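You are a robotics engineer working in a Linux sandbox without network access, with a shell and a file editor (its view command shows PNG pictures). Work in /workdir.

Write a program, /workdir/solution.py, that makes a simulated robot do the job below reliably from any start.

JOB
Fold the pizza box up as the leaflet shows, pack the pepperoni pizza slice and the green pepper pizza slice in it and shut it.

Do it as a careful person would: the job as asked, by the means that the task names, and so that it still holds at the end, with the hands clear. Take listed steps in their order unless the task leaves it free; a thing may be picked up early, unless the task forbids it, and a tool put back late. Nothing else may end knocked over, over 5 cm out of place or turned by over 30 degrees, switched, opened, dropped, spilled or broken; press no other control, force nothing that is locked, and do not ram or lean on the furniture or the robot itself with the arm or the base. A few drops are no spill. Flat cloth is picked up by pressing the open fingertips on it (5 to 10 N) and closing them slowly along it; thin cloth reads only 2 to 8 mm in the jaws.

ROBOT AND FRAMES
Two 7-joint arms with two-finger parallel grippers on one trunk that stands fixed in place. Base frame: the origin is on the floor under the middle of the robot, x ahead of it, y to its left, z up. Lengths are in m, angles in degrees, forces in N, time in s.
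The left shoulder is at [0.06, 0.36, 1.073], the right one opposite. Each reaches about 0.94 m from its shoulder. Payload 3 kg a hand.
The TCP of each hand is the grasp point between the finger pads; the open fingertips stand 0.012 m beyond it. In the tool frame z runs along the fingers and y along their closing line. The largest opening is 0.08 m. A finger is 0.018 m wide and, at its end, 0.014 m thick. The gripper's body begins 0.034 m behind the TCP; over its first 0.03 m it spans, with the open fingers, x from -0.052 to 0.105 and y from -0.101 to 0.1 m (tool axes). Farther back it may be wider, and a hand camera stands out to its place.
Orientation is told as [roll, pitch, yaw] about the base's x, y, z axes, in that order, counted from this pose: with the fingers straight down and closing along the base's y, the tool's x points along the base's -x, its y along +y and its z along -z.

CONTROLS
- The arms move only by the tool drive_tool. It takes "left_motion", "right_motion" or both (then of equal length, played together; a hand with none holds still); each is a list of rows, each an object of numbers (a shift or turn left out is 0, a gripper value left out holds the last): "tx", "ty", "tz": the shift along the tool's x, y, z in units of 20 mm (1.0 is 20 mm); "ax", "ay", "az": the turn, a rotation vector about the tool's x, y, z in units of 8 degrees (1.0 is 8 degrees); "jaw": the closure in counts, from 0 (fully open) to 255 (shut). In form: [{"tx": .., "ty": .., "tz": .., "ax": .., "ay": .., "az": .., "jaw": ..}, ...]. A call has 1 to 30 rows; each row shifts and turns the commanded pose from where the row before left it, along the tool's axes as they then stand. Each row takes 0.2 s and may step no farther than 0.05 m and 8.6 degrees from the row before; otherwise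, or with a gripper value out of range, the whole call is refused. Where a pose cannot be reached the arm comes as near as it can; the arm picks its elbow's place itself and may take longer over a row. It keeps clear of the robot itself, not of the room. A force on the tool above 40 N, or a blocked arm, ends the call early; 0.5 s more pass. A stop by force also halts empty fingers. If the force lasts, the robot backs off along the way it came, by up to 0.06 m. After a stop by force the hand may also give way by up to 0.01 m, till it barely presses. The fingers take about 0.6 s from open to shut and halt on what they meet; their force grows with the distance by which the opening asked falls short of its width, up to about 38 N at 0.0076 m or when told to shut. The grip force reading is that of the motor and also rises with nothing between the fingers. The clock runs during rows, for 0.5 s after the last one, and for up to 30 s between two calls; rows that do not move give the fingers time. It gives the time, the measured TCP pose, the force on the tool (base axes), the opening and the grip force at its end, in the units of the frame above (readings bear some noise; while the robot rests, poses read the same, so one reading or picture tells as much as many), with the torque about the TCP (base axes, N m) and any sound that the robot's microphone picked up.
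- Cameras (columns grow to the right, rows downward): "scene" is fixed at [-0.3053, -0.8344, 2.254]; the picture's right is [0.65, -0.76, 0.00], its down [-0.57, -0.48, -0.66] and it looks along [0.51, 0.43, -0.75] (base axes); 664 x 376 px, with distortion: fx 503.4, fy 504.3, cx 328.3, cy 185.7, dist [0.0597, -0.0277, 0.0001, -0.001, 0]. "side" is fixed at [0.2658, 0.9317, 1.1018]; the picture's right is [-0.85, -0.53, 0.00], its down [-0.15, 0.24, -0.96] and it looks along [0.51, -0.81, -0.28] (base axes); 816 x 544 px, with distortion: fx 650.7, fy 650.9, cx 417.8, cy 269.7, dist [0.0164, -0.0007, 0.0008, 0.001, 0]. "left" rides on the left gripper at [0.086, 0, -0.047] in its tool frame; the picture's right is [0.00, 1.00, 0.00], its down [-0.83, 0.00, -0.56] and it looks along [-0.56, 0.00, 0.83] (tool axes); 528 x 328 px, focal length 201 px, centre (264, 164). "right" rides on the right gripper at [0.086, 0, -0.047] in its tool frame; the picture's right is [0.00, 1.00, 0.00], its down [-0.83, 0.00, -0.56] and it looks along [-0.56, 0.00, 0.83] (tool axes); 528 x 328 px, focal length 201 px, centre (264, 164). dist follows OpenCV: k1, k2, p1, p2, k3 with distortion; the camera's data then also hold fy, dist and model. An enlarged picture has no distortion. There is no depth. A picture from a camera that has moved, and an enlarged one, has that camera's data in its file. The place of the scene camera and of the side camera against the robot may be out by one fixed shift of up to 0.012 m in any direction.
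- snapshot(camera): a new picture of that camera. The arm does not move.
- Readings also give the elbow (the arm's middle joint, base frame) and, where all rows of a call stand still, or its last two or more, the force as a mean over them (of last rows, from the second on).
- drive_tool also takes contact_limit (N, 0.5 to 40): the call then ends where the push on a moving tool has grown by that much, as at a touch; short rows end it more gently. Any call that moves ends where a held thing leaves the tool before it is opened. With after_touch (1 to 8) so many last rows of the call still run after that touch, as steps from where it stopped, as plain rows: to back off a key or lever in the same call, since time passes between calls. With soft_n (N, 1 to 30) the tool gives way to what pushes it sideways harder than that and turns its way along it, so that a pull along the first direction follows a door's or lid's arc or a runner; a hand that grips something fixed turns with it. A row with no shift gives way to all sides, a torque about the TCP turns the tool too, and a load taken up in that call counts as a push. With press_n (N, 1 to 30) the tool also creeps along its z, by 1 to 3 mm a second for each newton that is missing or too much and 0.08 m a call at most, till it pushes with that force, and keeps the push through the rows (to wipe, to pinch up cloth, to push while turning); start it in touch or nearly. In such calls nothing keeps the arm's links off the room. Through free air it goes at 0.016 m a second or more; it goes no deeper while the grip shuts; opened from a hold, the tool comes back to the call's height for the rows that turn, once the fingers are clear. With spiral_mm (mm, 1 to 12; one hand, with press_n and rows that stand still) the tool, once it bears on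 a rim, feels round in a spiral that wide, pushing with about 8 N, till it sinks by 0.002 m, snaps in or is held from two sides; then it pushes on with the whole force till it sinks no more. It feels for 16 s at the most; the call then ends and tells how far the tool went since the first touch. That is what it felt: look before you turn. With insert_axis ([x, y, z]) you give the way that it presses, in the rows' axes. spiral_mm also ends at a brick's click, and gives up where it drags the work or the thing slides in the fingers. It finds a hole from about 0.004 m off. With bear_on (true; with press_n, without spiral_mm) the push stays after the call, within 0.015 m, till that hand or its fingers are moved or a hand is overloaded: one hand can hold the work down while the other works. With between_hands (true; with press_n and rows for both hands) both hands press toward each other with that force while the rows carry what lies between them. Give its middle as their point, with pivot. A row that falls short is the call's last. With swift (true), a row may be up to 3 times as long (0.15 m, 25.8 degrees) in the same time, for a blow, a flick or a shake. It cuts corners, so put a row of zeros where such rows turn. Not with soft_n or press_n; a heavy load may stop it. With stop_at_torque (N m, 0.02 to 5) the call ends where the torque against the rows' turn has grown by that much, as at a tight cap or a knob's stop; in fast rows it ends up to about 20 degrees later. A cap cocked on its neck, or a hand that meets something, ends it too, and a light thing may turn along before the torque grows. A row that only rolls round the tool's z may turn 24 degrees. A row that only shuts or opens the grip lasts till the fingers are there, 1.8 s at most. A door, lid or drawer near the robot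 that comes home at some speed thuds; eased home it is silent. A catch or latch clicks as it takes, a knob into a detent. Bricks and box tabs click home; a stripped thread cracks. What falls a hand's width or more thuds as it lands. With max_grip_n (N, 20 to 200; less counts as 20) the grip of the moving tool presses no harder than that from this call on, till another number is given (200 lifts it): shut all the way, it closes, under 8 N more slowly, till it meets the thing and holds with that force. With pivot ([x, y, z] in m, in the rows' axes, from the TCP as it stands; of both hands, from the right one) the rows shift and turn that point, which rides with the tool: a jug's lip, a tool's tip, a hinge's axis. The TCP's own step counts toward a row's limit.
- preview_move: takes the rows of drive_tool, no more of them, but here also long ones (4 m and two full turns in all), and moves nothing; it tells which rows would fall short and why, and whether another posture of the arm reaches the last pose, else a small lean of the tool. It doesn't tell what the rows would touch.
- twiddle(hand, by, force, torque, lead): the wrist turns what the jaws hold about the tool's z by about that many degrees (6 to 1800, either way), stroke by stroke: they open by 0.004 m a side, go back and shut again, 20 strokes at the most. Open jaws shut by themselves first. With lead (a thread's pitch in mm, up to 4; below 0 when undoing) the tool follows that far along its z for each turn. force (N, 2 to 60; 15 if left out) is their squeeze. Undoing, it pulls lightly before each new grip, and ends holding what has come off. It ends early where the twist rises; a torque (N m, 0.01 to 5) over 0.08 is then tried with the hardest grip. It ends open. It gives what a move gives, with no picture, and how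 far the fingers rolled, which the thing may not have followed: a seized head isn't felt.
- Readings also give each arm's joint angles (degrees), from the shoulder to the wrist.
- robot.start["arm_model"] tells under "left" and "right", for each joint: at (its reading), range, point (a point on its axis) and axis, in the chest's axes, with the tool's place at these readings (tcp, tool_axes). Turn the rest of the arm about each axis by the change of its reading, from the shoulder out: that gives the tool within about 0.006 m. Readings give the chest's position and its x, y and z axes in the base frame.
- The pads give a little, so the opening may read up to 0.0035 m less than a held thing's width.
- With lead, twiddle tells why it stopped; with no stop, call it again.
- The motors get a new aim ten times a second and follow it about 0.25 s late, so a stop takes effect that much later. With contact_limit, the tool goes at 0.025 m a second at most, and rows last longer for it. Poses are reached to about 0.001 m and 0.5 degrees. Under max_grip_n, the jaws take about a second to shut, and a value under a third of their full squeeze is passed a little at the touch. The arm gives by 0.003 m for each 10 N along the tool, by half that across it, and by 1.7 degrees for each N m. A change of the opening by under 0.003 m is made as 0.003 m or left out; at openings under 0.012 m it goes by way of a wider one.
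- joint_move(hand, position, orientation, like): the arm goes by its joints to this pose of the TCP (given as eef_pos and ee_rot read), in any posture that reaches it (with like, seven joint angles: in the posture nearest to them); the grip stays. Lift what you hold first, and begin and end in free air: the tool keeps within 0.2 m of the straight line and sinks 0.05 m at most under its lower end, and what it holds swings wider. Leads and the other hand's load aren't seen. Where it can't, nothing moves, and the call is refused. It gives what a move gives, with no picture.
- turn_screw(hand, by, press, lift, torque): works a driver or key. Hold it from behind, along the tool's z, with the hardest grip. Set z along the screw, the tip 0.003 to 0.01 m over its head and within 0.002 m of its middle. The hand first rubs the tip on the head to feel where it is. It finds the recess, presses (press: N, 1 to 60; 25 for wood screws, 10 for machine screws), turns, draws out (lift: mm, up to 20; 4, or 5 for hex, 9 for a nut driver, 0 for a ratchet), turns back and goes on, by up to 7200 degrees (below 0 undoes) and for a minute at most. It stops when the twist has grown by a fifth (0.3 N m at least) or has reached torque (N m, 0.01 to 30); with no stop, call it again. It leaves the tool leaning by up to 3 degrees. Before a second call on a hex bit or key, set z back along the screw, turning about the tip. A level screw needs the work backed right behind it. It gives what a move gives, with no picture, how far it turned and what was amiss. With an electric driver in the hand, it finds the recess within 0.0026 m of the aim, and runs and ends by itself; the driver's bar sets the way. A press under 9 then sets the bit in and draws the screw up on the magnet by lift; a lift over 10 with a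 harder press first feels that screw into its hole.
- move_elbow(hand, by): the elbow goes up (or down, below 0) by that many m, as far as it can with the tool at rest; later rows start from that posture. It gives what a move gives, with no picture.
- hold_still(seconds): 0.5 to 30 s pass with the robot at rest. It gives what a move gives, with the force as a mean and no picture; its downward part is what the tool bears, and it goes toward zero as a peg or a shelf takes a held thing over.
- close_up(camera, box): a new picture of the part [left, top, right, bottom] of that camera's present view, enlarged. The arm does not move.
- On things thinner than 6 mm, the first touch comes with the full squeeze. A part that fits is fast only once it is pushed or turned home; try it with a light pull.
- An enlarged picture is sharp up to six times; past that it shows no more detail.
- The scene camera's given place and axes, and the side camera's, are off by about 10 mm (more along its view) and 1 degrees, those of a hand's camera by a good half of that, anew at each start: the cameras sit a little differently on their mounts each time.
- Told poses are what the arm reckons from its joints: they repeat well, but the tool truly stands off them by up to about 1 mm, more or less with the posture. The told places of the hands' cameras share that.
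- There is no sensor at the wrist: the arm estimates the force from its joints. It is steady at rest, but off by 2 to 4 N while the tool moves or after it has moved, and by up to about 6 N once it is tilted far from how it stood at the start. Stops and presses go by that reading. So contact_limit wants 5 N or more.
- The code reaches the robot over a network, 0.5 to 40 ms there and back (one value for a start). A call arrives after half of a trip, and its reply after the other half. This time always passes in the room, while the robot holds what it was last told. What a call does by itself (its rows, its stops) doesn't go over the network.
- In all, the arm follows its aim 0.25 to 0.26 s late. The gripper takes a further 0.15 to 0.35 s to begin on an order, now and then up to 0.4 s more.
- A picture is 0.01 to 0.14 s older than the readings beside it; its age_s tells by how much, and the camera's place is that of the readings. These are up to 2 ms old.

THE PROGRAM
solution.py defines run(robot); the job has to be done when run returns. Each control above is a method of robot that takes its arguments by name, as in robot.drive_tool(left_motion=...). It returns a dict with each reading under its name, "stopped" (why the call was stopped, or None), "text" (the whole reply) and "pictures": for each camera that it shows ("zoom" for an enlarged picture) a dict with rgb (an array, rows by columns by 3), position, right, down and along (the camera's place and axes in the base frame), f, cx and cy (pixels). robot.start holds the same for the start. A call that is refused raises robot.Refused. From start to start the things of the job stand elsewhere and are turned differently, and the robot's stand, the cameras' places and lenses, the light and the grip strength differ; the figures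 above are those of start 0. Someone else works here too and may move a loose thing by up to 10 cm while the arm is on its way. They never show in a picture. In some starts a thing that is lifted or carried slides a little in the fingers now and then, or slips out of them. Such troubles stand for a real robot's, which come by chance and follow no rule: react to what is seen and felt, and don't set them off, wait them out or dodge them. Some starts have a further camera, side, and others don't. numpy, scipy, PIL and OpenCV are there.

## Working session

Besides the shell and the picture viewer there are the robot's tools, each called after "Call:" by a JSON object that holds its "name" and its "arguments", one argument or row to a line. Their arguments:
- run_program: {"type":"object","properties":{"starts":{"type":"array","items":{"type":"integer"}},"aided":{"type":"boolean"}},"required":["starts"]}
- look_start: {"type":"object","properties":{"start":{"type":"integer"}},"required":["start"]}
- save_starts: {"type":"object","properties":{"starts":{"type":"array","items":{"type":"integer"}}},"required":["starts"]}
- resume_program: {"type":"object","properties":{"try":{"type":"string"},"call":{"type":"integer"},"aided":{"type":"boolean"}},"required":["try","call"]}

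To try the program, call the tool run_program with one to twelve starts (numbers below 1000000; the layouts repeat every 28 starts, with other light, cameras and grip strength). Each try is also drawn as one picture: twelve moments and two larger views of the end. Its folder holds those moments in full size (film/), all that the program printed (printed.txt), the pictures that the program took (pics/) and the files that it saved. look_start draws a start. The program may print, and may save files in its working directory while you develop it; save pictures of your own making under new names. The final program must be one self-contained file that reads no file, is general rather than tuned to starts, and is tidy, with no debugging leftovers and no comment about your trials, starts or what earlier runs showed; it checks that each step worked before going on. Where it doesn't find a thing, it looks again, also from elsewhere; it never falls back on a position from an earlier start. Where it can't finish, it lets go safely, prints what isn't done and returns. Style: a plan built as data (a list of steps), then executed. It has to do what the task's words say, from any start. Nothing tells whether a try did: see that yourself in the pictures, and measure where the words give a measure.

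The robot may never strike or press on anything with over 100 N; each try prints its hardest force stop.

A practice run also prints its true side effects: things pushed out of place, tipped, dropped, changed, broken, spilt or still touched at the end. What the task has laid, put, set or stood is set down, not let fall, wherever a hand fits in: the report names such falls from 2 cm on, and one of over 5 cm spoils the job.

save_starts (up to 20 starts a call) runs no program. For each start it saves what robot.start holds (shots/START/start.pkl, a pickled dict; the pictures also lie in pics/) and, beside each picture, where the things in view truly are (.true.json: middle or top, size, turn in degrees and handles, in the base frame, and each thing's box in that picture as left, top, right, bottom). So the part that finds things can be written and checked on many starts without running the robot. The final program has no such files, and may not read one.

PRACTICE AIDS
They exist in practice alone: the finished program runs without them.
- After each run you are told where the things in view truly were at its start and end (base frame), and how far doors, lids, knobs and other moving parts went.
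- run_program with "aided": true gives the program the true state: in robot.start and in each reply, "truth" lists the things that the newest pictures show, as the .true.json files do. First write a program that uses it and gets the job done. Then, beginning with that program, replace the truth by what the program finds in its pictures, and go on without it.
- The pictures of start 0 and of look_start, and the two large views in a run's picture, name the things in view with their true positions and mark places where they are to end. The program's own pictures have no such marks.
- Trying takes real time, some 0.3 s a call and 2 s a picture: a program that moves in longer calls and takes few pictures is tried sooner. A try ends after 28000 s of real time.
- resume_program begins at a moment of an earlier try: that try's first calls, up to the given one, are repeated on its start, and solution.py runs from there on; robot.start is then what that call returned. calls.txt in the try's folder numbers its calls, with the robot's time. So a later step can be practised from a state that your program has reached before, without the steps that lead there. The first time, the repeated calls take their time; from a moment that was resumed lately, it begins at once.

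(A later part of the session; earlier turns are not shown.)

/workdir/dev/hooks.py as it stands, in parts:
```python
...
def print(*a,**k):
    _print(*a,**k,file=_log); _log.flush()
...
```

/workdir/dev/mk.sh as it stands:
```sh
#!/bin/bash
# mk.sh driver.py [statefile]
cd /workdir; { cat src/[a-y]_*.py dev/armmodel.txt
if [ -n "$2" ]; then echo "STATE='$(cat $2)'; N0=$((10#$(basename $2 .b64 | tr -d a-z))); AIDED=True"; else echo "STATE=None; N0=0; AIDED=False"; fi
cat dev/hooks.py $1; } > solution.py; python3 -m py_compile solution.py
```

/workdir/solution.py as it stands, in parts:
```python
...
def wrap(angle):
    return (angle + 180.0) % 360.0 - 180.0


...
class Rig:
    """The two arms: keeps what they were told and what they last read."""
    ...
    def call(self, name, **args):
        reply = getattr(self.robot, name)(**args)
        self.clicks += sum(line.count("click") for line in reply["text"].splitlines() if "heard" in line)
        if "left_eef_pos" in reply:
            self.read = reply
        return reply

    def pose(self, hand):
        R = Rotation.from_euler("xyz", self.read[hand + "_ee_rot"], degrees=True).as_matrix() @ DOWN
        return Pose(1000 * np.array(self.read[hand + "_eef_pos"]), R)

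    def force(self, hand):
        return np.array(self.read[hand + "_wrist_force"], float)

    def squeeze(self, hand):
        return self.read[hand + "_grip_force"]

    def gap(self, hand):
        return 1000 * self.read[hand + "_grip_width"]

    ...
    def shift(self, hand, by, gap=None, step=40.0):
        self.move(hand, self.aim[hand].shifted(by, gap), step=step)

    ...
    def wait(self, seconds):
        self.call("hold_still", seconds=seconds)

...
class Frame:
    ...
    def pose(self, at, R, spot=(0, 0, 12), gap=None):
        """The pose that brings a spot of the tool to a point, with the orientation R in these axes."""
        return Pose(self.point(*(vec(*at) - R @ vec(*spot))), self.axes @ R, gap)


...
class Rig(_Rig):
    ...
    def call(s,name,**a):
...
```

Call:
{"name": "run_program", "arguments": {
  "starts": [1042,1035,1040,1029],
  "aided": true
}}

```text
start 1042: the program ran to its end; ended at 1100 s after 532 calls; force stops 0; side effects: none; picture: runs/123_start1042/film.png
truly, at the start (base frame, m): pizza box middle [0.691, 0.119, 0.741], turned 36.0 degrees; pepperoni pizza slice middle [0.704, -0.26, 0.761], turned -46.0 degrees; pizza box inside top [0.69, 0.121, 0.743], turned 36.0 degrees; green pepper pizza slice middle [0.825, -0.156, 0.761], turned -51.0 degrees; pizza box lid middle [0.551, 0.31, 0.741], turned to -0.0 degrees (shut 90.0, open 0.0); pizza box left lid wing middle [0.464, 0.25, 0.741], turned to 0.0 degrees (shut 90.0, open 0.0); pizza box back wall middle [0.619, 0.217, 0.741], turned to -0.0 degrees (shut 90.0, open 0.0); pizza box left back ear middle [0.526, 0.148, 0.741], turned to 0.0 degrees (shut 90.0, open 0.0); pizza box lid flap middle [0.486, 0.4, 0.741], turned to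 0.0 degrees (shut 90.0, open 0.0); pizza box right lid wing middle [0.635, 0.375, 0.741], turned to 0.0 degrees (shut 90.0, open 0.0); pizza box right back ear middle [0.713, 0.285, 0.741], turned to 0.0 degrees (shut 90.0, open 0.0); pizza box left side middle [0.597, 0.051, 0.741], turned to 0.0 degrees (shut 90.0, open 0.0); pizza box left front ear middle [0.669, -0.048, 0.741], turned to -0.0 degrees (shut 90.0, open 0.0); pizza box right side middle [0.784, 0.188, 0.741], turned to 0.0 degrees (shut 90.0, open 0.0); serving board middle [0.764, -0.208, 0.746], turned -49.0 degrees
truly, at the end (base frame, m): pizza box middle [0.635, 0.089, 0.741], turned 87.0 degrees; pepperoni pizza slice middle [0.592, 0.089, 0.752], turned -3.0 degrees; pizza box inside top [0.634, 0.089, 0.743], turned 87.0 degrees; green pepper pizza slice middle [0.666, 0.084, 0.752], turned -3.0 degrees
truly, parts that move: pizza box lid turns from 90 (shut) to 0 (open) degrees: -0 at the start, -3.1 to 90.3 on the way, 90.3 at the end; pizza box left lid wing turns from 90 (shut) to 0 (open) degrees: 0 at the start, -0.2 to 98.6 on the way, 87.7 at the end; pizza box back wall turns from 90 (shut) to 0 (open) degrees: -0 at the start, -0.4 to 90.5 on the way, 87.1 at the end; pizza box left back ear turns from 90 (shut) to 0 (open) degrees: 0 at the start, -12.1 to 143 on the way, 89.4 at the end; pizza box lid flap turns from 90 (shut) to 0 (open) degrees: 0 at the start, -0.7 to 112.3 on the way, 88.7 at the end; pizza box right lid wing turns from 90 (shut) to 0 (open) degrees: 0 at the start, 0 to 99.3 on the way, 87.7 at the end; pizza box right back ear turns from 90 (shut) to 0 (open) degrees: 0 at the start, -8.9 to 144.9 on the way, 89.4 at the end; pizza box left side turns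 from 90 (shut) to 0 (open) degrees: 0 at the start, 0 to 140.3 on the way, 89.5 at the end

start 1035: the program ran to its end; ended at 1125 s after 537 calls; force stops 0; side effects: none; picture: runs/123_start1035/film.png
truly, at the start (base frame, m): pizza box middle [0.663, 0.161, 0.741], turned 3.0 degrees; pepperoni pizza slice middle [0.778, -0.101, 0.761], turned 121.0 degrees; pizza box inside top [0.663, 0.163, 0.743], turned 3.0 degrees; green pepper pizza slice middle [0.636, -0.175, 0.761], turned 116.0 degrees; pizza box left lid wing middle [0.546, 0.396, 0.741], turned to 0.0 degrees (shut 90.0, open 0.0); pizza box left back ear middle [0.542, 0.276, 0.741], turned to 0.0 degrees (shut 90.0, open 0.0); pizza box lid middle [0.652, 0.397, 0.741], turned to 0.0 degrees (shut 90.0, open 0.0); pizza box back wall middle [0.657, 0.282, 0.741], turned to -0.0 degrees (shut 90.0, open 0.0); pizza box lid flap middle [0.647, 0.508, 0.741], turned to 0.0 degrees (shut 90.0, open 0.0); serving board middle [0.707, -0.138, 0.746], turned 118.0 degrees; pizza box left side middle [0.547, 0.156, 0.741], turned to 0.0 degrees (shut 90.0, open 0.0); pizza box right lid wing middle [0.758, 0.405, 0.741], turned to 0.0 degrees (shut 90.0, open 0.0); pizza box right back ear middle [0.773, 0.286, 0.741], turned to 0.0 degrees (shut 90.0, open 0.0); pizza box left front ear middle [0.553, 0.034, 0.741], turned to -0.0 degrees (shut 90.0, open 0.0); pizza box inner wall middle [0.671, -0.014, 0.741], turned to 0.0 degrees (shut 90.0, open 0.0); pizza box wall top middle [0.67, 0.013, 0.741], turned to -0.0 degrees (shut 90.0, open 0.0)
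truly, at the end (base frame, m): pizza box middle [0.623, 0.117, 0.741], turned 83.0 degrees; pepperoni pizza slice middle [0.655, 0.111, 0.752], turned 173.0 degrees; pizza box inside top [0.622, 0.118, 0.743], turned 83.0 degrees; green pepper pizza slice middle [0.578, 0.12, 0.752], turned 173.0 degrees
truly, parts that move: pizza box left lid wing turns from 90 (shut) to 0 (open) degrees: 0 at the start, -0.1 to 99.1 on the way, 87.6 at the end; pizza box left back ear turns from 90 (shut) to 0 (open) degrees: 0 at the start, -10.3 to 143.4 on the way, 89.4 at the end; pizza box lid turns from 90 (shut) to 0 (open) degrees: 0 at the start, -2.4 to 91 on the way, 91 at the end; pizza box back wall turns from 90 (shut) to 0 (open) degrees: -0 at the start, -0.3 to 90.5 on the way, 87.2 at the end; pizza box lid flap turns from 90 (shut) to 0 (open) degrees: 0 at the start, 0 to 112.9 on the way, 88.2 at the end; pizza box left side turns from 90 (shut) to 0 (open) degrees: 0 at the start, 0 to 139.5 on the way, 89.2 at the end; pizza box right lid wing turns from 90 (shut) to 0 (open) degrees: 0 at the start, -0.3 to 99.3 on the way, 87.7 at the end; pizza box right back ear turns from 90 (shut) to 0 (open) degrees: 0 at the start, -16.6 to 142.7 on the way, 89.4 at the end

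start 1040: the program ran to its end; ended at 1146 s after 551 calls; force stops 0; side effects: none; picture: runs/123_start1040/film.png
truly, at the start (base frame, m): pizza box middle [0.681, 0.253, 0.741], turned 29.0 degrees; pepperoni pizza slice middle [0.693, -0.055, 0.761], turned -88.0 degrees; pizza box inside top [0.68, 0.255, 0.743], turned 29.0 degrees; green pepper pizza slice middle [0.853, -0.057, 0.761], turned -93.0 degrees; pizza box left lid wing middle [0.472, 0.41, 0.741], turned to 0.0 degrees (shut 90.0, open 0.0); pizza box left back ear middle [0.522, 0.301, 0.741], turned to 0.0 degrees (shut 90.0, open 0.0); pizza box lid middle [0.565, 0.459, 0.741], turned to 0.0 degrees (shut 90.0, open 0.0); pizza box back wall middle [0.622, 0.358, 0.741], turned to -0.0 degrees (shut 90.0, open 0.0); pizza box left side middle [0.58, 0.196, 0.741], turned to 0.0 degrees (shut 90.0, open 0.0); pizza box lid flap middle [0.511, 0.556, 0.741], turned to 0.0 degrees (shut 90.0, open 0.0); pizza box right lid wing middle [0.656, 0.514, 0.741], turned to 0.0 degrees (shut 90.0, open 0.0); pizza box right back ear middle [0.723, 0.414, 0.741], turned to 0.0 degrees (shut 90.0, open 0.0); pizza box right side middle [0.782, 0.31, 0.741], turned to 0.0 degrees (shut 90.0, open 0.0); pizza box left front ear middle [0.64, 0.09, 0.741], turned to -0.0 degrees (shut 90.0, open 0.0); pizza box front wall middle [0.74, 0.148, 0.741], turned to -0.0 degrees (shut 90.0, open 0.0)
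truly, at the end (base frame, m): pizza box middle [0.572, 0.121, 0.741], turned 87.0 degrees; pepperoni pizza slice middle [0.526, 0.123, 0.752], turned -3.0 degrees; pizza box inside top [0.57, 0.121, 0.743], turned 87.0 degrees; green pepper pizza slice middle [0.604, 0.114, 0.752], turned -3.0 degrees
truly, parts that move: pizza box left lid wing turns from 90 (shut) to 0 (open) degrees: 0 at the start, 0 to 99.2 on the way, 87.6 at the end; pizza box left back ear turns from 90 (shut) to 0 (open) degrees: 0 at the start, -9 to 142.5 on the way, 89.5 at the end; pizza box lid turns from 90 (shut) to 0 (open) degrees: 0 at the start, -1.7 to 88.8 on the way, 88.8 at the end; pizza box back wall turns from 90 (shut) to 0 (open) degrees: -0 at the start, -0.5 to 90.5 on the way, 89.2 at the end; pizza box left side turns from 90 (shut) to 0 (open) degrees: 0 at the start, 0 to 138.8 on the way, 89.4 at the end; pizza box lid flap turns from 90 (shut) to 0 (open) degrees: 0 at the start, -0.7 to 112.3 on the way, 90.8 at the end; pizza box right lid wing turns from 90 (shut) to 0 (open) degrees: 0 at the start, 0 to 98.8 on the way, 87.7 at the end; pizza box right back ear turns from 90 (shut) to 0 (open) degrees: 0 at the start, -12.2 to 140.1 on the way, 89.5 at the end

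start 1029: the program ran to its end; ended at 1125 s after 546 calls; force stops 0; side effects: none; picture: runs/123_start1029/film.png
truly, at the start (base frame, m): pizza box middle [0.644, 0.249, 0.741], turned 3.0 degrees; pepperoni pizza slice middle [0.862, -0.058, 0.761], turned 175.0 degrees; pizza box inside top [0.644, 0.251, 0.743], turned 3.0 degrees; green pepper pizza slice middle [0.839, -0.216, 0.761], turned 170.0 degrees; pizza box left side middle [0.529, 0.242, 0.741], turned to 0.0 degrees (shut 90.0, open 0.0); pizza box left back ear middle [0.522, 0.363, 0.741], turned to 0.0 degrees (shut 90.0, open 0.0); pizza box left front ear middle [0.536, 0.12, 0.741], turned to -0.0 degrees (shut 90.0, open 0.0); pizza box back wall middle [0.638, 0.369, 0.741], turned to -0.0 degrees (shut 90.0, open 0.0); pizza box front wall middle [0.651, 0.128, 0.741], turned to -0.0 degrees (shut 90.0, open 0.0); pizza box wall top middle [0.652, 0.101, 0.741], turned to -0.0 degrees (shut 90.0, open 0.0); pizza box left lid wing middle [0.525, 0.482, 0.741], turned to 0.0 degrees (shut 90.0, open 0.0); pizza box inner wall middle [0.654, 0.074, 0.741], turned to 0.0 degrees (shut 90.0, open 0.0); pizza box lid middle [0.631, 0.485, 0.741], turned to 0.0 degrees (shut 90.0, open 0.0); pizza box right side middle [0.76, 0.255, 0.741], turned to 0.0 degrees (shut 90.0, open 0.0); pizza box right back ear middle [0.753, 0.375, 0.741], turned to 0.0 degrees (shut 90.0, open 0.0); pizza box right front ear middle [0.766, 0.133, 0.741], turned to -0.0 degrees (shut 90.0, open 0.0)
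truly, at the end (base frame, m): pizza box middle [0.635, 0.088, 0.741], turned 86.0 degrees; pepperoni pizza slice middle [0.666, 0.081, 0.752], turned 175.0 degrees; pizza box inside top [0.633, 0.088, 0.743], turned 86.0 degrees; green pepper pizza slice middle [0.59, 0.088, 0.752], turned 176.0 degrees
truly, parts that move: pizza box left side turns from 90 (shut) to 0 (open) degrees: 0 at the start, 0 to 140.8 on the way, 89.4 at the end; pizza box left back ear turns from 90 (shut) to 0 (open) degrees: 0 at the start, -13.1 to 144.4 on the way, 89.4 at the end; pizza box left front ear turns from 90 (shut) to 0 (open) degrees: -0 at the start, -13.2 to 145.9 on the way, 89.6 at the end; pizza box back wall turns from 90 (shut) to 0 (open) degrees: -0 at the start, -0.3 to 90.5 on the way, 87.8 at the end; pizza box front wall turns from 90 (shut) to 0 (open) degrees: -0 at the start, -0.1 to 90.6 on the way, 89.6 at the end; pizza box wall top turns from 90 (shut) to 0 (open) degrees: -0 at the start, -0 to 86.2 on the way, 77.3 at the end; pizza box left lid wing turns from 90 (shut) to 0 (open) degrees: 0 at the start, 0 to 98.9 on the way, 87.6 at the end; pizza box inner wall turns from 90 (shut) to 0 (open) degrees: 0 at the start, 0 to 119.7 on the way, 101.7 at the end
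```

```bash
cd /workdir; for s in 1042 1035 1040 1029; do echo == $s; sed -n '/STATE.*pack one/,/STATE.*swing/p' runs/123_start$s/log.txt | cut -c1-170; done
```

```text
== 1042
STATE 427 pack one slice
FALLEN 0.81 0.88 [-343.9  -96.8   27.9] [ 0.2 -0.3]
SLICE pepperoni [ 705.6 -258.2  766. ] -45.000000000000036 0.81 err [-0.1  2.4  5.   1. ]
PLACED [343.2 144.4   8.3  41.1]
FALLEN 0.78 0.86 [-344.6  -95.8   28.5] [ 0.8 -1.4]
SLICE pepperoni [ 704.6 -257.1  766. ] -46.500000000000036 0.78 err [-1.6  2.5  5.  -0.5]
  444 clasp 0.7 0.3 r [-342.6  -98.4   13.7] e [-0.4  0.1 -0.1] F [-2.  2. -1.] w 53.0 0 
  446 over 1.8 r [-0.4 45.1 78. ] e [-0.4  0.1  0. ] F [-2.  3. -1.] w 53.3 2 
  448 down r [-0.3 45.2  9.1] e [-0.3  0.2  0.4] F [-2.  4.  1.] w 53.3 2 
LOOK 452 r [627.  91.  86.] moved 3.4 err [0.6 1.4 0.2] [115   0] bwall=35 flap=66 Lwing=58 lid=-3 Rwing=58 | bwall=36 lid=-2 Rwing=58
FALLEN 0.82 0.87 [-2.  43.5 16.6] [-0.2 -0.6]
SLICE pepperoni [583.1  92.7 757. ] -2.9999999999999973 0.82 err [-2.   1.5  5.   1. ]
PLACED [1.1 1.4 0.7 1. ]
STATE 453 pack the other slice
FALLEN 0.69 0.73 [-230.3 -214.3   25.3] [-0.8 -0.1]
SLICE green pepper [ 825.3 -153.8  766. ] -51.000000000000036 0.69 err [-1.5  1.6  5.  -0. ]
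PLACED [229.9 184.3   8.3  47. ]
FALLEN 0.59 0.70 [-230.5 -214.2   28. ] [ 0.2 -0.8]
SLICE green pepper [ 827.3 -152.4  766. ] -51.00000000000003 0.59 err [-1.4  4.1  5.  -0. ]
  468 clasp 0.7 0.8 r [-228.7 -217.3   14.6] e [-0.5  0.1  0.3] F [-1.  2. -1.] w 53.3 1 
  471 over 2.5 r [ -0.5 -30.5  78.2] e [-0.5  0.5  0.2] F [-2.  2. -1.] w 53.6 2 
  473 down r [  0.2 -30.3   8.1] e [ 0.2  0.6 -0.6] F [-1.  3. -2.] w 53.6 2 
LOOK 477 r [627.  91.  86.] moved 0.2 err [0.4 1.4 0.2] [117   0] bwall=35 flap=66 Lwing=58 lid=-3 Rwing=58 | bwall=36 lid=-2 Rwing=58
FALLEN 0.68 0.73 [ -1.7 -29.6  13.8] [-0.2  1. ]
SLICE green pepper [656.4  86.9 757. ] -4.499999999999997 0.68 err [-0.8  1.9  5.  -0.5]
PLACED [1.5 1.1 0.7 0.4]
STATE 478 swing the lid over with its wings inside
== 1035
STATE 433 pack one slice
FALLEN 0.69 0.73 [-289.4  -55.7   25.5] [1.2 0.1]
SLICE green pepper [ 637.8 -174.9  766. ] 115.50000000000001 0.69 err [-0.7 -1.7  5.  -0.5]
PLACED [289.1 102.2   8.3  57.1]
FALLEN 0.68 0.73 [-289.   -55.8   25. ] [ 0.4 -0. ]
SLICE green pepper [ 637.4 -174.   766. ] 115.50000000000001 0.68 err [ 0.3 -1.7  5.  -0.5]
  450 clasp 0.7 0.6 r [-287.7  -57.2   14.7] e [-0.1 -0.1  0.9] F [2. 0. 2.] w 53.3 1 
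  453 over 2.6 r [-1.3 45.1 78.3] e [-1.3  0.   0.3] F [-1.  1.  1.] w 54.0 3 
  455 down r [-0.5 45.6  9.4] e [-0.5  0.5  0.7] F [1. 0. 1.] w 54.0 2 
LOOK 459 r [618. 120.  83.] moved 1.4 err [ 1.   0.9 -0. ] [111   0] bwall=34 flap=66 Lwing=58 Rwing=58 | bwall=35 Lwing=57
FALLEN 0.69 0.72 [-3.  44.7 15. ] [0.1 0.1]
SLICE green pepper [573.4 123.7 757. ] 172.5 0.69 err [ 0.8 -1.6  5.   0.5]
PLACED [2.7 0.1 0.7 0. ]
STATE 460 pack the other slice
FALLEN 0.85 0.89 [-198.5 -186.6   27.8] [0.1 1. ]
SLICE pepperoni [ 779.7 -100.3  766. ] 121.5 0.85 err [-0.3 -1.8  5.   0.5]
PLACED [197.9 157.8   8.3  51. ]
FALLEN 0.81 0.86 [-198.5 -186.3   27.5] [0.8 1.5]
SLICE pepperoni [779.2 -99.4 766. ] 121.5 0.81 err [ 0.7 -1.8  5.   0.5]
  475 clasp 0.7 0.9 r [-196.6 -188.9   14.5] e [ 0.5 -0.5  0.1] F [1. 1. 3.] w 53.3 1 
  476 over 1.9 r [  0.1 -30.6  77.9] e [ 0.1  0.4 -0.1] F [1. 0. 0.] w 53.8 2 
  478 down r [ -0.1 -31.4  10.1] e [-0.1 -0.4  1.4] F [ 1. -0.  5.] w 53.5 2 
LOOK 482 r [619. 120.  83.] moved 0.5 err [0.7 0.5 0. ] [113   0] bwall=34 flap=66 Lwing=58 Rwing=58 | bwall=35 Rwing=58
FALLEN 0.85 0.88 [ -1.9 -30.5  16.6] [1.9 0.7]
SLICE pepperoni [649.8 115.4 757. ] 172.5 0.85 err [-0.5 -2.5  5.   0.5]
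PLACED [0.7 0.6 0.7 0. ]
STATE 483 swing the lid over with its wings inside
== 1040
STATE 416 pack one slice
FALLEN 0.83 0.88 [-170.8 -135.1   27. ] [ 0.2 -1. ]
SLICE pepperoni [693.5 -55.  766. ] -87.00000000000001 0.83 err [-0.   0.5  5.   1. ]
PLACED [169.7 181.5   8.3  82.9]
FALLEN 0.78 0.86 [-170.5 -135.8   27.2] [ 0.7 -0.8]
SLICE pepperoni [695.1 -56.  766. ] -87.00000000000001 0.78 err [1.1 2.  5.  1. ]
  433 clasp 0.7 0.5 r [-170.5 -138.5   14.1] e [ 0.2 -0.8  0.4] F [ 1. -1.  0.] w 52.9 0 
  436 over 0.8 r [ 0.6 44.7 77.9] e [ 0.6 -0.3 -0.1] F [ 1. -0.  1.] w 53.3 1 
  439 down r [ 0.7 44.9  8.6] e [ 0.7 -0.1 -0.1] F [1. 0. 1.] w 53.3 1 
LOOK 443 r [570. 121.  86.] moved 3.5 err [-2.3  0.6  0.1] [85  0] bwall=33 flap=66 Lwing=58 lid=-3 Rwing=58 | bwall=33 Rwing=57
FALLEN 0.83 0.87 [-0.5 45.7 17.3] [-0.1 -1.2]
SLICE pepperoni [524.  124.5 757. ] -4.499999999999997 0.83 err [-1.  -0.6  5.  -0.5]
PLACED [0.6 1.  0.7 0.5]
STATE 444 pack the other slice
FALLEN 0.66 0.70 [-158.1 -293.8   26.5] [ 0.  -1.1]
SLICE green pepper [854.9 -56.  766. ] -93.00000000000001 0.66 err [-1.1  1.9  5.   0. ]
FETCH {'yaw': np.float64(-90.0), 'along': np.float64(-25.0), 'lean': np.float64(20.0), 'tilt': 0, 'name': None, 'rest': None} 28.30240769721445 [754.5 -63.9 766. ] 44.555
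FALLEN 0.65 0.70 [-159.  -293.5   24.6] [ 2.8 -1. ]
SLICE green pepper [850.9 -58.6 766. ] -93.00000000000001 0.65 err [ 1.7 -2.   5.   0. ]
  459 clasp 0.7 0.2 r [-160.4 -268.1   16.7] e [ 0.  -0.6  0.3] F [ 1. -1.  1.] w 53.1 0 
  464 clasp 0.7 0.9 r [-160.4 -268.1   16.8] e [ 0.  -0.6  0.4] F [ 1. -1.  1.] w 53.3 1 
  465 down r [-171.  -173.5   19.4] e [ 0.6 -1.4  0.3] F [ 1. -2.  1.] w 53.6 1 
FALLEN 0.67 0.72 [-170.4 -200.3   25.6] [ 0.9 -0.6]
SLICE green pepper [758.4 -62.3 766. ] -93.00000000000001 0.67 err [-0.8  1.4  5.   0. ]
PLACED [169.4 169.9   8.3  89. ]
FALLEN 0.64 0.69 [-170.4 -201.    25.1] [ 0.4 -0.3]
SLICE green pepper [759.8 -63.3 766. ] -93.00000000000001 0.64 err [0.1 2.9 5.  0. ]
  482 clasp 0.7 1.8 r [-170.9 -201.9   13.1] e [ 0.1  0.1 -0.2] F [ 0. -1.  0.] w 51.7 2 
  485 clasp 0.7 2.6 r [-170.9 -201.9   13.4] e [0.1 0.1 0.1] F [ 1. -1.  1.] w 52.0 3 
  488 clasp 0.7 2.5 r [-170.9 -201.9   13.4] e [0.1 0.1 0.1] F [ 0. -1.  0.] w 54.0 2 
  489 over 2.1 r [ -1.1 -31.6  78.7] e [-1.1 -0.6  0.7] F [ 1.  1. -0.] w 54.0 2 
  491 down r [ -0.8 -31.5   8.5] e [-0.8 -0.5 -0.2] F [ 1. -1. -0.] w 54.0 3 
LOOK 495 r [570. 121.  86.] moved 0.9 err [-1.6  0.3  0.1] [111   0] bwall=32 flap=66 Lwing=58 lid=-3 Rwing=58 | bwall=33 Lwing=58
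FALLEN 0.69 0.73 [ -3.7 -31.4  14.5] [-0.8  0.7]
SLICE green pepper [601.2 115.7 757. ] -4.499999999999997 0.69 err [ 0.2 -0.3  5.  -0.5]
PLACED [3.6 0.4 0.7 0.5]
STATE 496 swing the lid over with its wings inside
== 1029
STATE 399 pack one slice
FALLEN 0.66 0.72 [-285.8 -234.2   26.3] [0.2 0.4]
SLICE green pepper [ 842.2 -215.4  766. ] 169.5 0.66 err [-3.  -1.1  5.  -0.5]
FETCH {'yaw': np.float64(90.0), 'along': np.float64(25.0), 'lean': np.float64(-10.0), 'tilt': 0, 'name': None, 'rest': None} 23.7821520968331 [ 820.5 -219.4  766. ] 26.42
FALLEN 0.60 0.64 [-287.3 -234.2   24.6] [ 0.4 -1.2]
SLICE green pepper [ 839.2 -217.3  766. ] 169.5 0.60 err [-0.4  1.3  5.  -0.5]
  416 clasp 0.7 0.6 r [-313.  -231.6   15.4] e [-0.3  0.   0.5] F [-1. -1.  1.] w 53.2 1 
  419 down r [-316.4 -213.1   18.1] e [-0.3 -0.2  0.5] F [ 0. -2.  0.] w 53.2 2 
FALLEN 0.67 0.72 [-289.1 -216.2   24.8] [ 0.5 -0.1]
SLICE green pepper [ 822.5 -217.3  766. ] 169.5 0.67 err [-1.4 -1.   5.   0.5]
PLACED [289.  262.2   8.3   5.7]
FALLEN 0.63 0.71 [-288.8 -215.3   25.1] [ 0.1 -0.3]
SLICE green pepper [ 821.4 -215.5  766. ] 169.5 0.63 err [ 0.1 -2.5  5.   0.5]
  436 clasp 0.7 0.7 r [-287.4 -216.1   14.7] e [-0.2 -0.1  1.1] F [ 0. -1.  1.] w 53.2 1 
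  438 over 3.3 r [ 0.5 44.7 78.9] e [ 0.5 -0.3  0.9] F [-1. -1.  1.] w 53.7 3 
  440 down r [-0.1 44.9  9.6] e [-0.1 -0.1  0.9] F [-0. -1.  1.] w 53.9 3 
LOOK 444 r [628.  88.  85.] moved 2.4 err [-1.1  1.3  0.1] [86  0] bwall=35 flap=66 Lwing=58 lid=-4 Rwing=58 | bwall=35 Lwing=57 lid=-2
FALLEN 0.69 0.73 [-1.  43.1 14.8] [-0.2 -0.2]
SLICE green pepper [585.1  91.5 757. ] 175.5 0.69 err [ 0.1 -1.5  5.   0.5]
PLACED [0.5 2.  0.7 0.3]
STATE 445 pack the other slice
FALLEN 0.76 0.83 [-125.9 -244.1   27.3] [-2.6  0.4]
SLICE pepperoni [864.9 -55.9 766. ] 175.5 0.76 err [-2.7 -2.4  5.   0.5]
FETCH {'yaw': np.float64(90.0), 'along': np.float64(45.0), 'lean': np.float64(-35.0), 'tilt': 6, 'name': None, 'rest': None} 5.238973803254453 [ 809.5 -191.3  766. ] 31.5
FALLEN 0.70 0.76 [-125.9 -245.6   26.3] [1.7 0.5]
SLICE pepperoni [862.2 -57.1 766. ] 175.5 0.70 err [-0.2 -0.9  5.   0.5]
  460 clasp 0.7 0.4 r [-170.8 -245.1   23.6] e [-0.5 -0.4  0.1] F [ 1. -2.  0.] w 52.0 0 
  465 clasp 0.7 0.7 r [-170.8 -245.2   23.7] e [-0.5 -0.5  0.2] F [ 1. -2.  0.] w 53.2 1 
  468 down r [-308.9 -204.4   25.6] e [-0.2  0.  -0.4] F [ 1. -2.  1.] w 53.2 0 
FALLEN 0.78 0.85 [-261.7 -204.9   26.4] [-2.3  1. ]
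SLICE pepperoni [ 812.3 -189.1  766. ] 175.5 0.78 err [-2.2 -1.1  5.   0.5]
PLACED [261.3 175.7   8.3   0.3]
FALLEN 0.74 0.82 [-262.7 -204.3   27.8] [-0.1  0.4]
SLICE pepperoni [ 810.  -187.4  766. ] 175.5 0.74 err [ 0.3 -2.6  5.   0.5]
  485 clasp 0.7 3.1 r [-259.8 -204.3   15.2] e [-0.3 -0.2  1. ] F [-0. -1.  3.] w 53.9 3 
  486 over 3.3 r [ -0.2 -31.3  78.7] e [-0.1 -0.3  0.7] F [-1. -2.  0.] w 53.9 3 
  488 down r [ -0.7 -31.2   9.3] e [-0.7 -0.3  0.6] F [ 1. -3.  1.] w 53.9 3 
LOOK 492 r [628.  89.  85.] moved 0.2 err [-0.9  1.4  0.1] [86  0] bwall=34 flap=66 Lwing=58 lid=-4 Rwing=58 | bwall=35 Lwing=57 lid=-2
FALLEN 0.81 0.86 [ -3.3 -30.6  17.2] [1.4 0.5]
SLICE pepperoni [659.2  84.3 757. ] 175.5 0.81 err [-0.  -2.3  5.   0.5]
PLACED [1.7 0.5 0.7 0.3]
STATE 493 swing the lid over with its wings inside
```

```bash
cd /workdir; for s in 122_start1028 122_start1035 122_start1040 122_start1042 121_start1029; do echo == $s; cat runs/$s/printed.txt; python3 - runs/$s/calls.txt <<'P'
import sys
L=[l.split() for l in open(sys.argv[1]) if l[0].isdigit()]
out=[]
for a,b in zip(L,L[1:]):
    if int(b[0])>400: out.append('%s:%s%.1f'%(b[0],b[3][0],float(b[1])-float(a[1])))
print(' '.join(out))
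P
done; head -3 runs/122_start1042/calls.txt
```

```text
== 122_start1028
The pepperoni slice slipped from the jaws.
The box is folded, packed and shut.
401:d1.3 402:j3.2 403:d1.2 404:s0.0 405:d3.2 406:j2.8 407:d2.1 408:s0.1 409:d2.7 410:d1.4 411:d0.7 412:d0.9 413:d1.2 414:d1.7 415:h1.6 416:d4.5 417:d1.3 418:d1.2 419:d1.7 420:d1.4 421:d1.3 422:s0.0 423:s0.6 424:d3.8 425:j1.7 426:d1.2 427:s0.0 428:d3.2 429:j2.6 430:d2.2 431:s0.0 432:d2.9 433:d1.3 434:d0.8 435:d0.9 436:d1.2 437:d1.5 438:h1.5 439:h1.1 440:h1.0 441:d1.8 442:d1.7 443:h1.5 444:h1.1 445:h1.0 446:d1.3 447:d2.5 448:h1.6 449:h1.0 450:h1.1 451:d1.5 452:d3.3 453:h1.6 454:h1.0 455:h1.1 456:d3.5 457:h1.0 458:h1.1 459:s0.0 460:d2.0 461:j1.7 462:d1.6 463:s0.0 464:d3.3 465:j1.0 466:s0.0 467:j5.5 468:d1.2 469:s0.0 470:d3.0 471:j2.4 472:d2.1 473:s0.0 474:d2.8 475:d1.4 476:d0.7 477:d0.9 478:d1.2 479:d1.7 480:h1.6 481:h1.0 482:h1.0 483:d3.2 484:d1.3 485:d1.2 486:d1.5 487:d1.3 488:d1.4 489:s0.0 490:s0.5 491:d5.5 492:j2.8 493:j3.3 494:s0.0 495:d2.8 496:j2.5 497:d3.2 498:j4.3 499:d2.7 500:d1.4 501:d4.7 502:d5.0 503:d1.9 504:h5.6 505:d1.3 506:d1.9 507:j2.9 508:d1.6 509:j3.1 510:d2.0 511:s0.0 512:j3.0 513:s0.1 514:j3.5 515:j3.6 516:d1.1 517:d1.6 518:d1.1 519:j2.6 520:d2.1 521:d1.7 522:d2.0 523:d1.7 524:d1.7 525:d1.5 526:d2.0 527:h5.5 528:d1.1 529:d1.2 530:j2.7 531:d1.4 532:d2.3 533:j3.6 534:d1.3 535:j3.3 536:s0.1 537:j3.8 538:s0.1 539:d1.2 540:d1.5 541:d1.5 542:d1.4 543:j4.1 544:d0.8
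== 122_start1035
The pepperoni slice slipped from the jaws.
The box is folded, packed and shut.
401:s0.0 402:d3.1 403:d2.1 404:d1.2 405:j4.2 406:d2.5 407:d1.1 408:d2.7 409:d5.3 410:h8.5 411:d2.0 412:d1.6 413:d1.9 414:d1.3 415:j2.4 416:d1.7 417:d1.1 418:d1.9 419:d1.5 420:d1.2 421:s0.0 422:d2.7 423:j4.0 424:d1.5 425:j3.3 426:d1.2 427:s0.0 428:d3.4 429:j1.6 430:d2.1 431:s0.0 432:d2.9 433:d1.4 434:d0.7 435:d0.9 436:d1.1 437:d1.8 438:h1.5 439:d4.3 440:d1.4 441:d1.1 442:d1.5 443:d1.3 444:d1.4 445:s0.0 446:s0.7 447:d3.9 448:j2.3 449:d1.9 450:s0.0 451:d3.2 452:j1.1 453:d2.1 454:s0.0 455:d2.6 456:d1.3 457:d0.7 458:d1.0 459:d1.1 460:d1.7 461:h1.5 462:h1.1 463:h1.0 464:d1.5 465:d1.7 466:h1.5 467:h1.1 468:h1.0 469:d1.3 470:d1.7 471:h1.6 472:h1.0 473:h1.0 474:d1.5 475:d1.7 476:h1.6 477:h1.0 478:h1.0 479:d4.1 480:h1.1 481:h1.0 482:s0.0 483:d2.0 484:j1.8 485:d1.6 486:s0.0 487:d3.5 488:j0.9 489:s0.0 490:j5.9 491:d1.1 492:s0.0 493:d2.8 494:j1.6 495:d2.1 496:s0.1 497:d2.3 498:d1.4 499:d0.7 500:d0.9 501:d1.1 502:d1.6 503:h1.5 504:h1.0 505:h1.0 506:d1.5 507:d1.6 508:h1.5 509:h1.0 510:h1.0 511:d3.3 512:d1.3 513:d1.2 514:d1.7 515:d1.3 516:d1.3 517:s0.1 518:s0.6 519:d4.8 520:j3.0 521:j3.2 522:s0.1 523:d2.4 524:j2.5 525:d3.1 526:j4.5 527:d2.7 528:d1.5 529:d5.2 530:d4.9 531:d1.9 532:h5.5 533:d1.2 534:d1.9 535:j3.0 536:d1.7 537:j3.2 538:d1.7 539:s0.0 540:j3.0 541:s0.0 542:j3.6 543:j3.5 544:d1.2 545:d1.5 546:d1.1 547:j2.7 548:d2.1 549:d1.9 550:d1.9 551:d1.7 552:d1.6 553:d1.5 554:d1.9 555:h5.5 556:d1.2 557:d1.1 558:j2.7 559:d1.3 560:d2.4 561:j3.5 562:d1.4 563:j3.2 564:s0.0 565:j3.8 566:s0.0 567:d1.2 568:d1.6 569:d1.5 570:d1.3 571:j4.2 572:d0.7
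== 122_start1040
The pepperoni slice slipped from the jaws.
The box is folded, packed and shut.
401:d2.9 402:d1.1 403:d2.7 404:d4.5 405:h8.5 406:d2.1 407:d1.9 408:d1.3 409:d1.2 410:j2.4 411:d1.7 412:d0.9 413:d1.7 414:d1.5 415:d1.1 416:s0.0 417:d2.8 418:j3.9 419:d1.3 420:j3.0 421:d1.1 422:s0.0 423:d3.4 424:j1.2 425:d1.9 426:s0.0 427:d2.8 428:d1.3 429:d0.7 430:d0.9 431:d1.1 432:d2.4 433:h1.5 434:h1.1 435:h1.0 436:d1.5 437:d2.4 438:h1.5 439:h1.0 440:h1.0 441:d1.5 442:d2.0 443:h1.5 444:h1.0 445:h1.0 446:d1.5 447:d1.7 448:h1.5 449:h1.0 450:h1.0 451:d4.9 452:h1.0 453:h1.0 454:s0.0 455:d2.2 456:j1.6 457:d1.5 458:s0.0 459:d3.1 460:j1.2 461:d2.1 462:s0.0 463:d2.9 464:d1.3 465:d0.7 466:d0.9 467:d1.1 468:d1.7 469:h1.5 470:d1.3 471:d1.7 472:h1.5 473:d5.7 474:d1.3 475:d1.1 476:d2.4 477:d1.3 478:d1.3 479:s0.0 480:s0.7 481:d4.0 482:j1.7 483:d1.1 484:s0.0 485:d4.5 486:j4.1 487:d2.5 488:s0.0 489:d2.8 490:d1.3 491:d0.7 492:d0.9 493:d1.1 494:d2.1 495:h1.5 496:h1.0 497:h1.0 498:d1.5 499:d2.4 500:h1.5 501:h1.0 502:h1.0 503:d1.4 504:d1.5 505:h1.5 506:d1.5 507:d1.7 508:h1.5 509:d2.5 510:d1.5 511:d1.3 512:d1.4 513:j3.9 514:d1.5 515:s0.0 516:d3.6 517:j1.3 518:d1.9 519:s0.0 520:d2.6 521:d1.3 522:d0.7 523:d1.1 524:d1.1 525:d1.7 526:h1.5 527:h1.0 528:d5.9 529:d2.0 530:d1.1 531:d1.7 532:d1.3 533:d1.3 534:s0.0 535:s0.5 536:d4.6 537:j2.8 538:j3.3 539:s0.0 540:d3.1 541:j7.1 542:d3.7 543:j4.4 544:d2.9 545:d1.3 546:d4.9 547:d4.9 548:d1.9 549:h5.5 550:d1.4 551:d1.9 552:j2.9 553:d1.9 554:d1.3 555:j5.1 556:d1.7 557:s0.0 558:j2.9 559:s0.0 560:j3.4 561:j3.6 562:d1.3 563:d1.6 564:d1.1 565:j2.8 566:d2.1 567:d1.7 568:d1.9 569:d1.7 570:d1.5 571:d1.5 572:d1.9 573:h5.5 574:d1.1 575:d1.1 576:j2.7 577:d1.3 578:d2.3 579:j3.6 580:d1.1 581:j3.3 582:s0.0 583:j4.8 584:s0.0 585:d1.1 586:d1.5 587:d1.5 588:d1.4 589:j4.1 590:d0.7
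== 122_start1042
The pepperoni slice slipped from the jaws.
Could not pack one slice: the pepperoni slice has been moved.
The pepperoni slice slipped from the jaws.
The pepperoni slice slipped from the jaws.
The pepperoni slice slipped from the jaws.
The pepperoni slice slipped from the jaws.
The pepperoni slice slipped from the jaws.
Not done: pack one slice; pack the other slice; swing the lid over with its wings inside; shut the lid with its flap inside.
401:s0.0 402:d3.1 403:d2.1 404:d1.1 405:j3.9 406:d2.7 407:d1.2 408:d2.5 409:d4.5 410:h8.5 411:d1.9 412:d1.8 413:d1.3 414:d1.2 415:j3.0 416:d1.5 417:d1.0 418:d1.7 419:d1.5 420:d1.1 421:s0.0 422:d2.7 423:j3.9 424:d1.4 425:j3.3 426:d1.2 427:s0.0 428:d3.4 429:j1.5 430:d2.2 431:s0.0 432:d2.7 433:d1.3 434:d0.7 435:d1.0 436:d1.1 437:d2.0 438:h1.5 439:h1.0 440:h1.1 441:d1.5 442:d2.0 443:h1.5 444:d4.1 445:h1.0 446:h1.1 447:s0.0 448:d2.2 449:j2.4 450:d2.3 451:s0.0 452:d3.5 453:j1.4 454:d1.9 455:s0.1 456:d2.6 457:d0.7 458:d1.5 459:d1.6 460:d1.9 461:j2.5 462:j3.2 463:s0.0 464:j4.3 465:j2.6 466:d1.1 467:s0.1 468:d3.1 469:j1.6 470:d2.1 471:s0.0 472:d2.6 473:d1.3 474:d0.8 475:d0.9 476:d1.1 477:d1.2 478:d0.8 479:d0.7 480:h1.5 481:d3.7 482:h1.0 483:h1.1 484:s0.0 485:d2.2 486:j1.8 487:d1.5 488:s0.0 489:d3.2 490:j1.6 491:d1.9 492:s0.0 493:d2.8 494:d1.4 495:d0.7 496:d0.9 497:d1.1 498:d1.3 499:d0.7 500:d0.7 501:h1.6 502:d3.7 503:h1.0 504:h1.0 505:s0.0 506:d2.3 507:j1.8 508:d1.6 509:s0.0 510:d3.0 511:j1.5 512:d1.9 513:s0.0 514:d2.4 515:d1.4 516:d0.7 517:d0.9 518:d1.1 519:d1.4 520:d0.7 521:d0.7 522:h1.5 523:d3.7 524:h1.1 525:h1.0 526:s0.0 527:d2.1 528:j1.7 529:d1.5 530:s0.0 531:d3.1 532:j1.5 533:d2.1 534:s0.1 535:d2.5 536:d1.3 537:d0.8 538:d0.9 539:d1.1 540:d1.3 541:d0.7 542:d0.7 543:h1.5 544:h1.1 545:h1.0 546:d3.7 547:h1.0 548:h1.0 549:s0.0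 550:d2.3 551:j2.4 552:d2.3 553:s0.0 554:d3.0 555:j1.5 556:d1.9 557:s0.0 558:d2.3 559:d1.3 560:d0.8 561:d0.9 562:d1.1 563:d1.2 564:d0.7 565:d0.7 566:h1.6 567:h1.0 568:h1.0 569:d3.7 570:h1.0 571:h1.0 572:s0.1 573:d0.8 574:d0.7 575:d1.6 576:d1.5 577:d1.9 578:j3.6
== 121_start1029
Could not fold up the other side: stopped in row 1 (left hand): the force on the tool passed its limit at 40 N (the readings are from after the stop); the commanded pose is now the measured one.
The green pepper slice slipped from the jaws.
The green pepper slice slipped from the jaws.
The green pepper slice slipped from the jaws.
The box is folded, packed and shut.
401:d1.5 402:s0.0 403:d3.1 404:d2.1 405:d1.1 406:j3.9 407:d2.7 408:d1.3 409:d2.7 410:d4.5 411:h8.5 412:d1.9 413:d1.7 414:d1.4 415:d1.2 416:j2.2 417:d1.8 418:d0.9 419:d1.7 420:d1.7 421:d1.1 422:s0.0 423:d2.5 424:j3.9 425:d1.3 426:j3.3 427:d1.1 428:s0.0 429:d3.2 430:j3.3 431:d2.1 432:s0.0 433:d2.8 434:d1.3 435:d0.7 436:d0.9 437:d1.1 438:d1.8 439:h1.5 440:d1.1 441:d1.7 442:d1.3 443:d1.5 444:j3.1 445:d1.5 446:s0.0 447:d3.5 448:j2.4 449:d2.1 450:s0.0 451:d2.8 452:d1.3 453:d0.7 454:d0.9 455:d1.2 456:d2.4 457:h1.5 458:h1.0 459:h1.0 460:d1.5 461:d2.3 462:h1.5 463:d5.3 464:h1.0 465:h1.0 466:s0.0 467:d3.0 468:j1.6 469:d1.5 470:s0.0 471:d3.4 472:j0.9 473:s0.0 474:j5.6 475:d1.1 476:s0.0 477:d2.9 478:j2.3 479:d2.1 480:s0.0 481:d2.6 482:d1.3 483:d1.1 484:d0.9 485:d2.0 486:d2.1 487:h1.5 488:h1.0 489:h1.0 490:d4.1 491:h1.0 492:h1.1 493:s0.0 494:d2.0 495:j1.9 496:d1.5 497:s0.0 498:d3.2 499:j2.3 500:d2.1 501:s0.0 502:d2.5 503:d1.3 504:d1.2 505:d0.9 506:d1.1 507:d1.7 508:h1.5 509:d1.7 510:d1.5 511:h1.5 512:h1.0 513:h1.0 514:d1.3 515:d2.1 516:h1.5 517:h1.0 518:h1.0 519:d1.3 520:d1.9 521:h1.5 522:h1.0 523:h1.0 524:d1.5 525:d6.2 526:h1.5 527:d4.1 528:h1.0 529:h1.0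 530:s0.0 531:d2.2 532:j1.7 533:d1.5 534:s0.0 535:d3.1 536:j2.2 537:d2.2 538:s0.0 539:d2.6 540:d1.3 541:d0.7 542:d0.9 543:d1.1 544:d2.1 545:h1.5 546:h1.0 547:h1.0 548:d1.5 549:d1.8 550:h1.5 551:d3.7 552:d1.3 553:d1.6 554:d1.7 555:d1.3 556:d1.4 557:s0.0 558:s0.5 559:d3.5 560:j1.9 561:d1.3 562:s0.0 563:d3.6 564:j2.8 565:d2.3 566:s0.0 567:d2.6 568:d1.3 569:d0.7 570:d1.0 571:d1.1 572:d1.5 573:h1.5 574:h1.0 575:h1.0 576:d1.5 577:d1.9 578:h1.5 579:h1.0 580:h1.1 581:d3.7 582:d1.5 583:d1.3 584:d1.8 585:j2.5 586:d1.9 587:s0.0 588:d3.1 589:j2.4 590:d1.9 591:s0.0 592:d2.5 593:d1.3 594:d0.7 595:d0.9 596:d1.2 597:d1.7 598:h1.5 599:h1.0 600:h1.0 601:d4.1 602:d1.3 603:d1.2 604:d1.5 605:d1.4 606:d1.5 607:s0.0 608:s0.5 609:d4.6 610:j2.8 611:j3.1 612:s0.1 613:j4.0 614:d3.2 615:j4.1 616:d2.9 617:d1.3 618:d5.2 619:d4.9 620:d1.9 621:h5.5 622:d1.3 623:d1.9 624:j3.0 625:d1.5 626:j3.1 627:d1.5 628:s0.0 629:j3.2 630:s0.0 631:j3.4 632:j3.6 633:d1.3 634:d1.7 635:d1.1 636:j2.6 637:d2.1 638:d2.9 639:d2.0 640:d1.7 641:d1.5 642:d1.5 643:d1.9 644:h5.6 645:d1.1 646:d1.1 647:j2.8 648:d1.3 649:d2.3 650:j3.6 651:d1.1 652:j3.0 653:s0.0 654:j4.0 655:s0.1 656:d1.2 657:d1.5 658:d1.6 659:d1.3 660:j4.1 661:d0.7
1 3.3 s joint_move
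2 6.1 s joint_move
3 6.1 s snapshot
```

```bash
cd /workdir; cat > dev/y01.py <<'E'
def run(robot):
    rig=Rig(robot); h='right'
    def st(): return '%.1f/%.1f'%(rig.gap(h),rig.squeeze(h))
    def tr(name='pepperoni'):
        rig.call('snapshot',camera='right'); t=rig.T[name+' pizza slice']; p=rig.pose(h)
        return (1000*np.array(t['centre'])-p.p)@p.R, round(wrap(2*(t['yaw']-np.degrees(np.arctan2(p.R[1,0],p.R[0,0])))-180)/2,1), t['tilt'], t.get('size')
    print(st(),rig.pose(h).p,rig.force(h),tr())
    for k in range(6):
        rig.wait(0.5); print(st(),end=' ')
    print(tr())
    for k in range(5):
        rig.shift(h,4*Z,step=4); print(st(),tr())
E
dev/mk.sh dev/y01.py; sed -i 's/AIDED=False/AIDED=True/' solution.py
```

```text
(no output)
```

Call:
{"name": "resume_program", "arguments": {
  "try": "122_start1035",
  "call": 478,
  "aided": true
}}

```text
start 1035: the program ran to its end; ended at 994 s after 18 calls; force stops 0; side effects: none; picture: runs/124_start1035/film.png
truly, at the start (base frame, m): pizza box middle [0.663, 0.161, 0.741], turned 3.0 degrees; pepperoni pizza slice middle [0.778, -0.101, 0.761], turned 121.0 degrees; pizza box inside top [0.663, 0.163, 0.743], turned 3.0 degrees; green pepper pizza slice middle [0.636, -0.175, 0.761], turned 116.0 degrees; pizza box left lid wing middle [0.546, 0.396, 0.741], turned to 0.0 degrees (shut 90.0, open 0.0); pizza box left back ear middle [0.542, 0.276, 0.741], turned to 0.0 degrees (shut 90.0, open 0.0); pizza box lid middle [0.652, 0.397, 0.741], turned to 0.0 degrees (shut 90.0, open 0.0); pizza box back wall middle [0.657, 0.282, 0.741], turned to -0.0 degrees (shut 90.0, open 0.0); pizza box lid flap middle [0.647, 0.508, 0.741], turned to 0.0 degrees (shut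 90.0, open 0.0); serving board middle [0.707, -0.138, 0.746], turned 118.0 degrees; pizza box left side middle [0.547, 0.156, 0.741], turned to 0.0 degrees (shut 90.0, open 0.0); pizza box right lid wing middle [0.758, 0.405, 0.741], turned to 0.0 degrees (shut 90.0, open 0.0); pizza box right back ear middle [0.773, 0.286, 0.741], turned to 0.0 degrees (shut 90.0, open 0.0); pizza box left front ear middle [0.553, 0.034, 0.741], turned to -0.0 degrees (shut 90.0, open 0.0); pizza box inner wall middle [0.671, -0.014, 0.741], turned to 0.0 degrees (shut 90.0, open 0.0); pizza box wall top middle [0.67, 0.013, 0.741], turned to -0.0 degrees (shut 90.0, open 0.0)
truly, at the end (base frame, m): pizza box middle [0.619, 0.121, 0.741], turned 82.0 degrees; pepperoni pizza slice middle [0.779, -0.101, 0.761], turned 121.0 degrees; pizza box inside top [0.617, 0.122, 0.743], turned 82.0 degrees; green pepper pizza slice middle [0.575, 0.124, 0.752], turned 172.0 degrees; serving board middle [0.707, -0.138, 0.746], turned 118.0 degrees; pizza box left front ear middle [0.703, 0.047, 0.766], turned to 89.6 degrees (shut 90.0, open 0.0); pizza box left side middle [0.606, 0.031, 0.766], turned to 89.9 degrees (shut 90.0, open 0.0); pizza box front wall middle [0.715, 0.108, 0.766], turned to 89.5 degrees (shut 90.0, open 0.0); pizza box wall top middle [0.711, 0.109, 0.79], turned to 79.8 degrees (shut 90.0, open 0.0); pizza box inner wall middle [0.708, 0.109, 0.767], turned to 99.2 degrees (shut 90.0, open 0.0); pizza box right front ear middle [0.72, 0.17, 0.765], turned to 89.6 degrees (shut 90.0, open 0.0); pizza box left back ear middle [0.515, 0.071, 0.765], turned to 85.3 degrees (shut 90.0, open 0.0); pizza box right side middle [0.631, 0.212, 0.766], turned to 90.1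 degrees (shut 90.0, open 0.0); pizza box back wall middle [0.503, 0.137, 0.755], turned to 34.1 degrees (shut 90.0, open 0.0); pizza box right lid wing middle [0.427, 0.246, 0.833], turned to 57.5 degrees (shut 90.0, open 0.0); pizza box right back ear middle [0.533, 0.198, 0.765], turned to 85.5 degrees (shut 90.0, open 0.0)
truly, parts that move: pizza box left lid wing turns from 90 (shut) to 0 (open) degrees: 0 at the start, 0 to 98.6 on the way, 57.3 at the end; pizza box left back ear turns from 90 (shut) to 0 (open) degrees: 0 at the start, -14 to 142.8 on the way, 85.3 at the end; pizza box lid turns from 90 (shut) to 0 (open) degrees: 0 at the start, -1.7 to 2.4 on the way, -1.2 at the end; pizza box back wall turns from 90 (shut) to 0 (open) degrees: -0 at the start, -0.3 to 90.5 on the way, 34.1 at the end; pizza box lid flap turns from 90 (shut) to 0 (open) degrees: 0 at the start, -0.1 to 112.8 on the way, 65.9 at the end; pizza box left side turns from 90 (shut) to 0 (open) degrees: 0 at the start, 0 to 142.6 on the way, 89.9 at the end; pizza box right lid wing turns from 90 (shut) to 0 (open) degrees: 0 at the start, -0.3 to 99.3 on the way, 57.5 at the end; pizza box right back ear turns from 90 (shut) to 0 (open) degrees: 0 at the start, -11.2 to 145.1 on the way, 85.5 at the end
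```

```bash
cd /workdir; cat runs/124_start1035/log.txt
```

```text
53.5/0.9 [780.3 -99.5 765.8] [0.3 0.4 1.8] (array([ 2.7, -0.1,  4.8]), np.float64(-0.5), 0, [0.054, 0.13, 0.018])
53.5/1.0 53.5/0.3 53.5/0.4 53.5/0.2 53.5/0.1 53.5/0.1 (array([ 2.7, -0.1,  4.8]), np.float64(-0.5), 0, [0.054, 0.13, 0.018])
53.5/0.6 (array([ 2.8, -0.1,  9.2]), np.float64(-0.5), 0, [0.054, 0.13, 0.018])
53.8/0.3 (array([ 2.1, -0.4, 11.3]), np.float64(-0.5), 0, [0.054, 0.13, 0.018])
49.0/14.0 (array([ 2.1, -0.6, 11.9]), np.float64(-0.5), 0, [0.054, 0.13, 0.018])
53.3/0.5 (array([ 2.1, -0.7, 20.8]), np.float64(-0.5), 0, [0.054, 0.13, 0.018])
53.3/0.0 (array([ 2. , -0.6, 24.5]), np.float64(-0.5), 0, [0.054, 0.13, 0.018])
```

```bash
cd /workdir; ls -t dev/*.py | head -30 | tr '\n' ' '; echo; for d in runs/*; do if [ -f $d/log.txt ] && grep -q '[0-9][0-9]\.[0-9]/[0-9]*\.[0-9]' $d/log.txt; then echo $d $(wc -l < $d/log.txt); fi; done
```

```text
dev/y01.py dev/x99.py dev/hooks.py dev/q10.py dev/x98.py dev/x97.py dev/x96.py dev/full2.py dev/x95.py dev/x94.py dev/x93.py dev/x92.py dev/x91.py dev/lint.py dev/x90.py dev/q20.py dev/x82.py dev/x81.py dev/x80.py dev/final.py dev/q3.py dev/q8.py dev/sub.py dev/q7.py dev/q6.py dev/q5.py dev/q4.py dev/e47.py dev/e46.py dev/e45.py 
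runs/099_start80 13
runs/106_start1018 30
runs/107_start1018 52
runs/108_start1018 23
runs/109_start1018 16
runs/110_start1018 36
runs/111_start1018 25
runs/114_start3000 4
runs/114_start3001 4
runs/114_start3002 4
runs/114_start3003 4
runs/114_start3004 4
runs/114_start3005 4
runs/114_start3006 4
runs/114_start3007 4
runs/114_start3008 4
runs/114_start3009 4
runs/124_start1035 7
```

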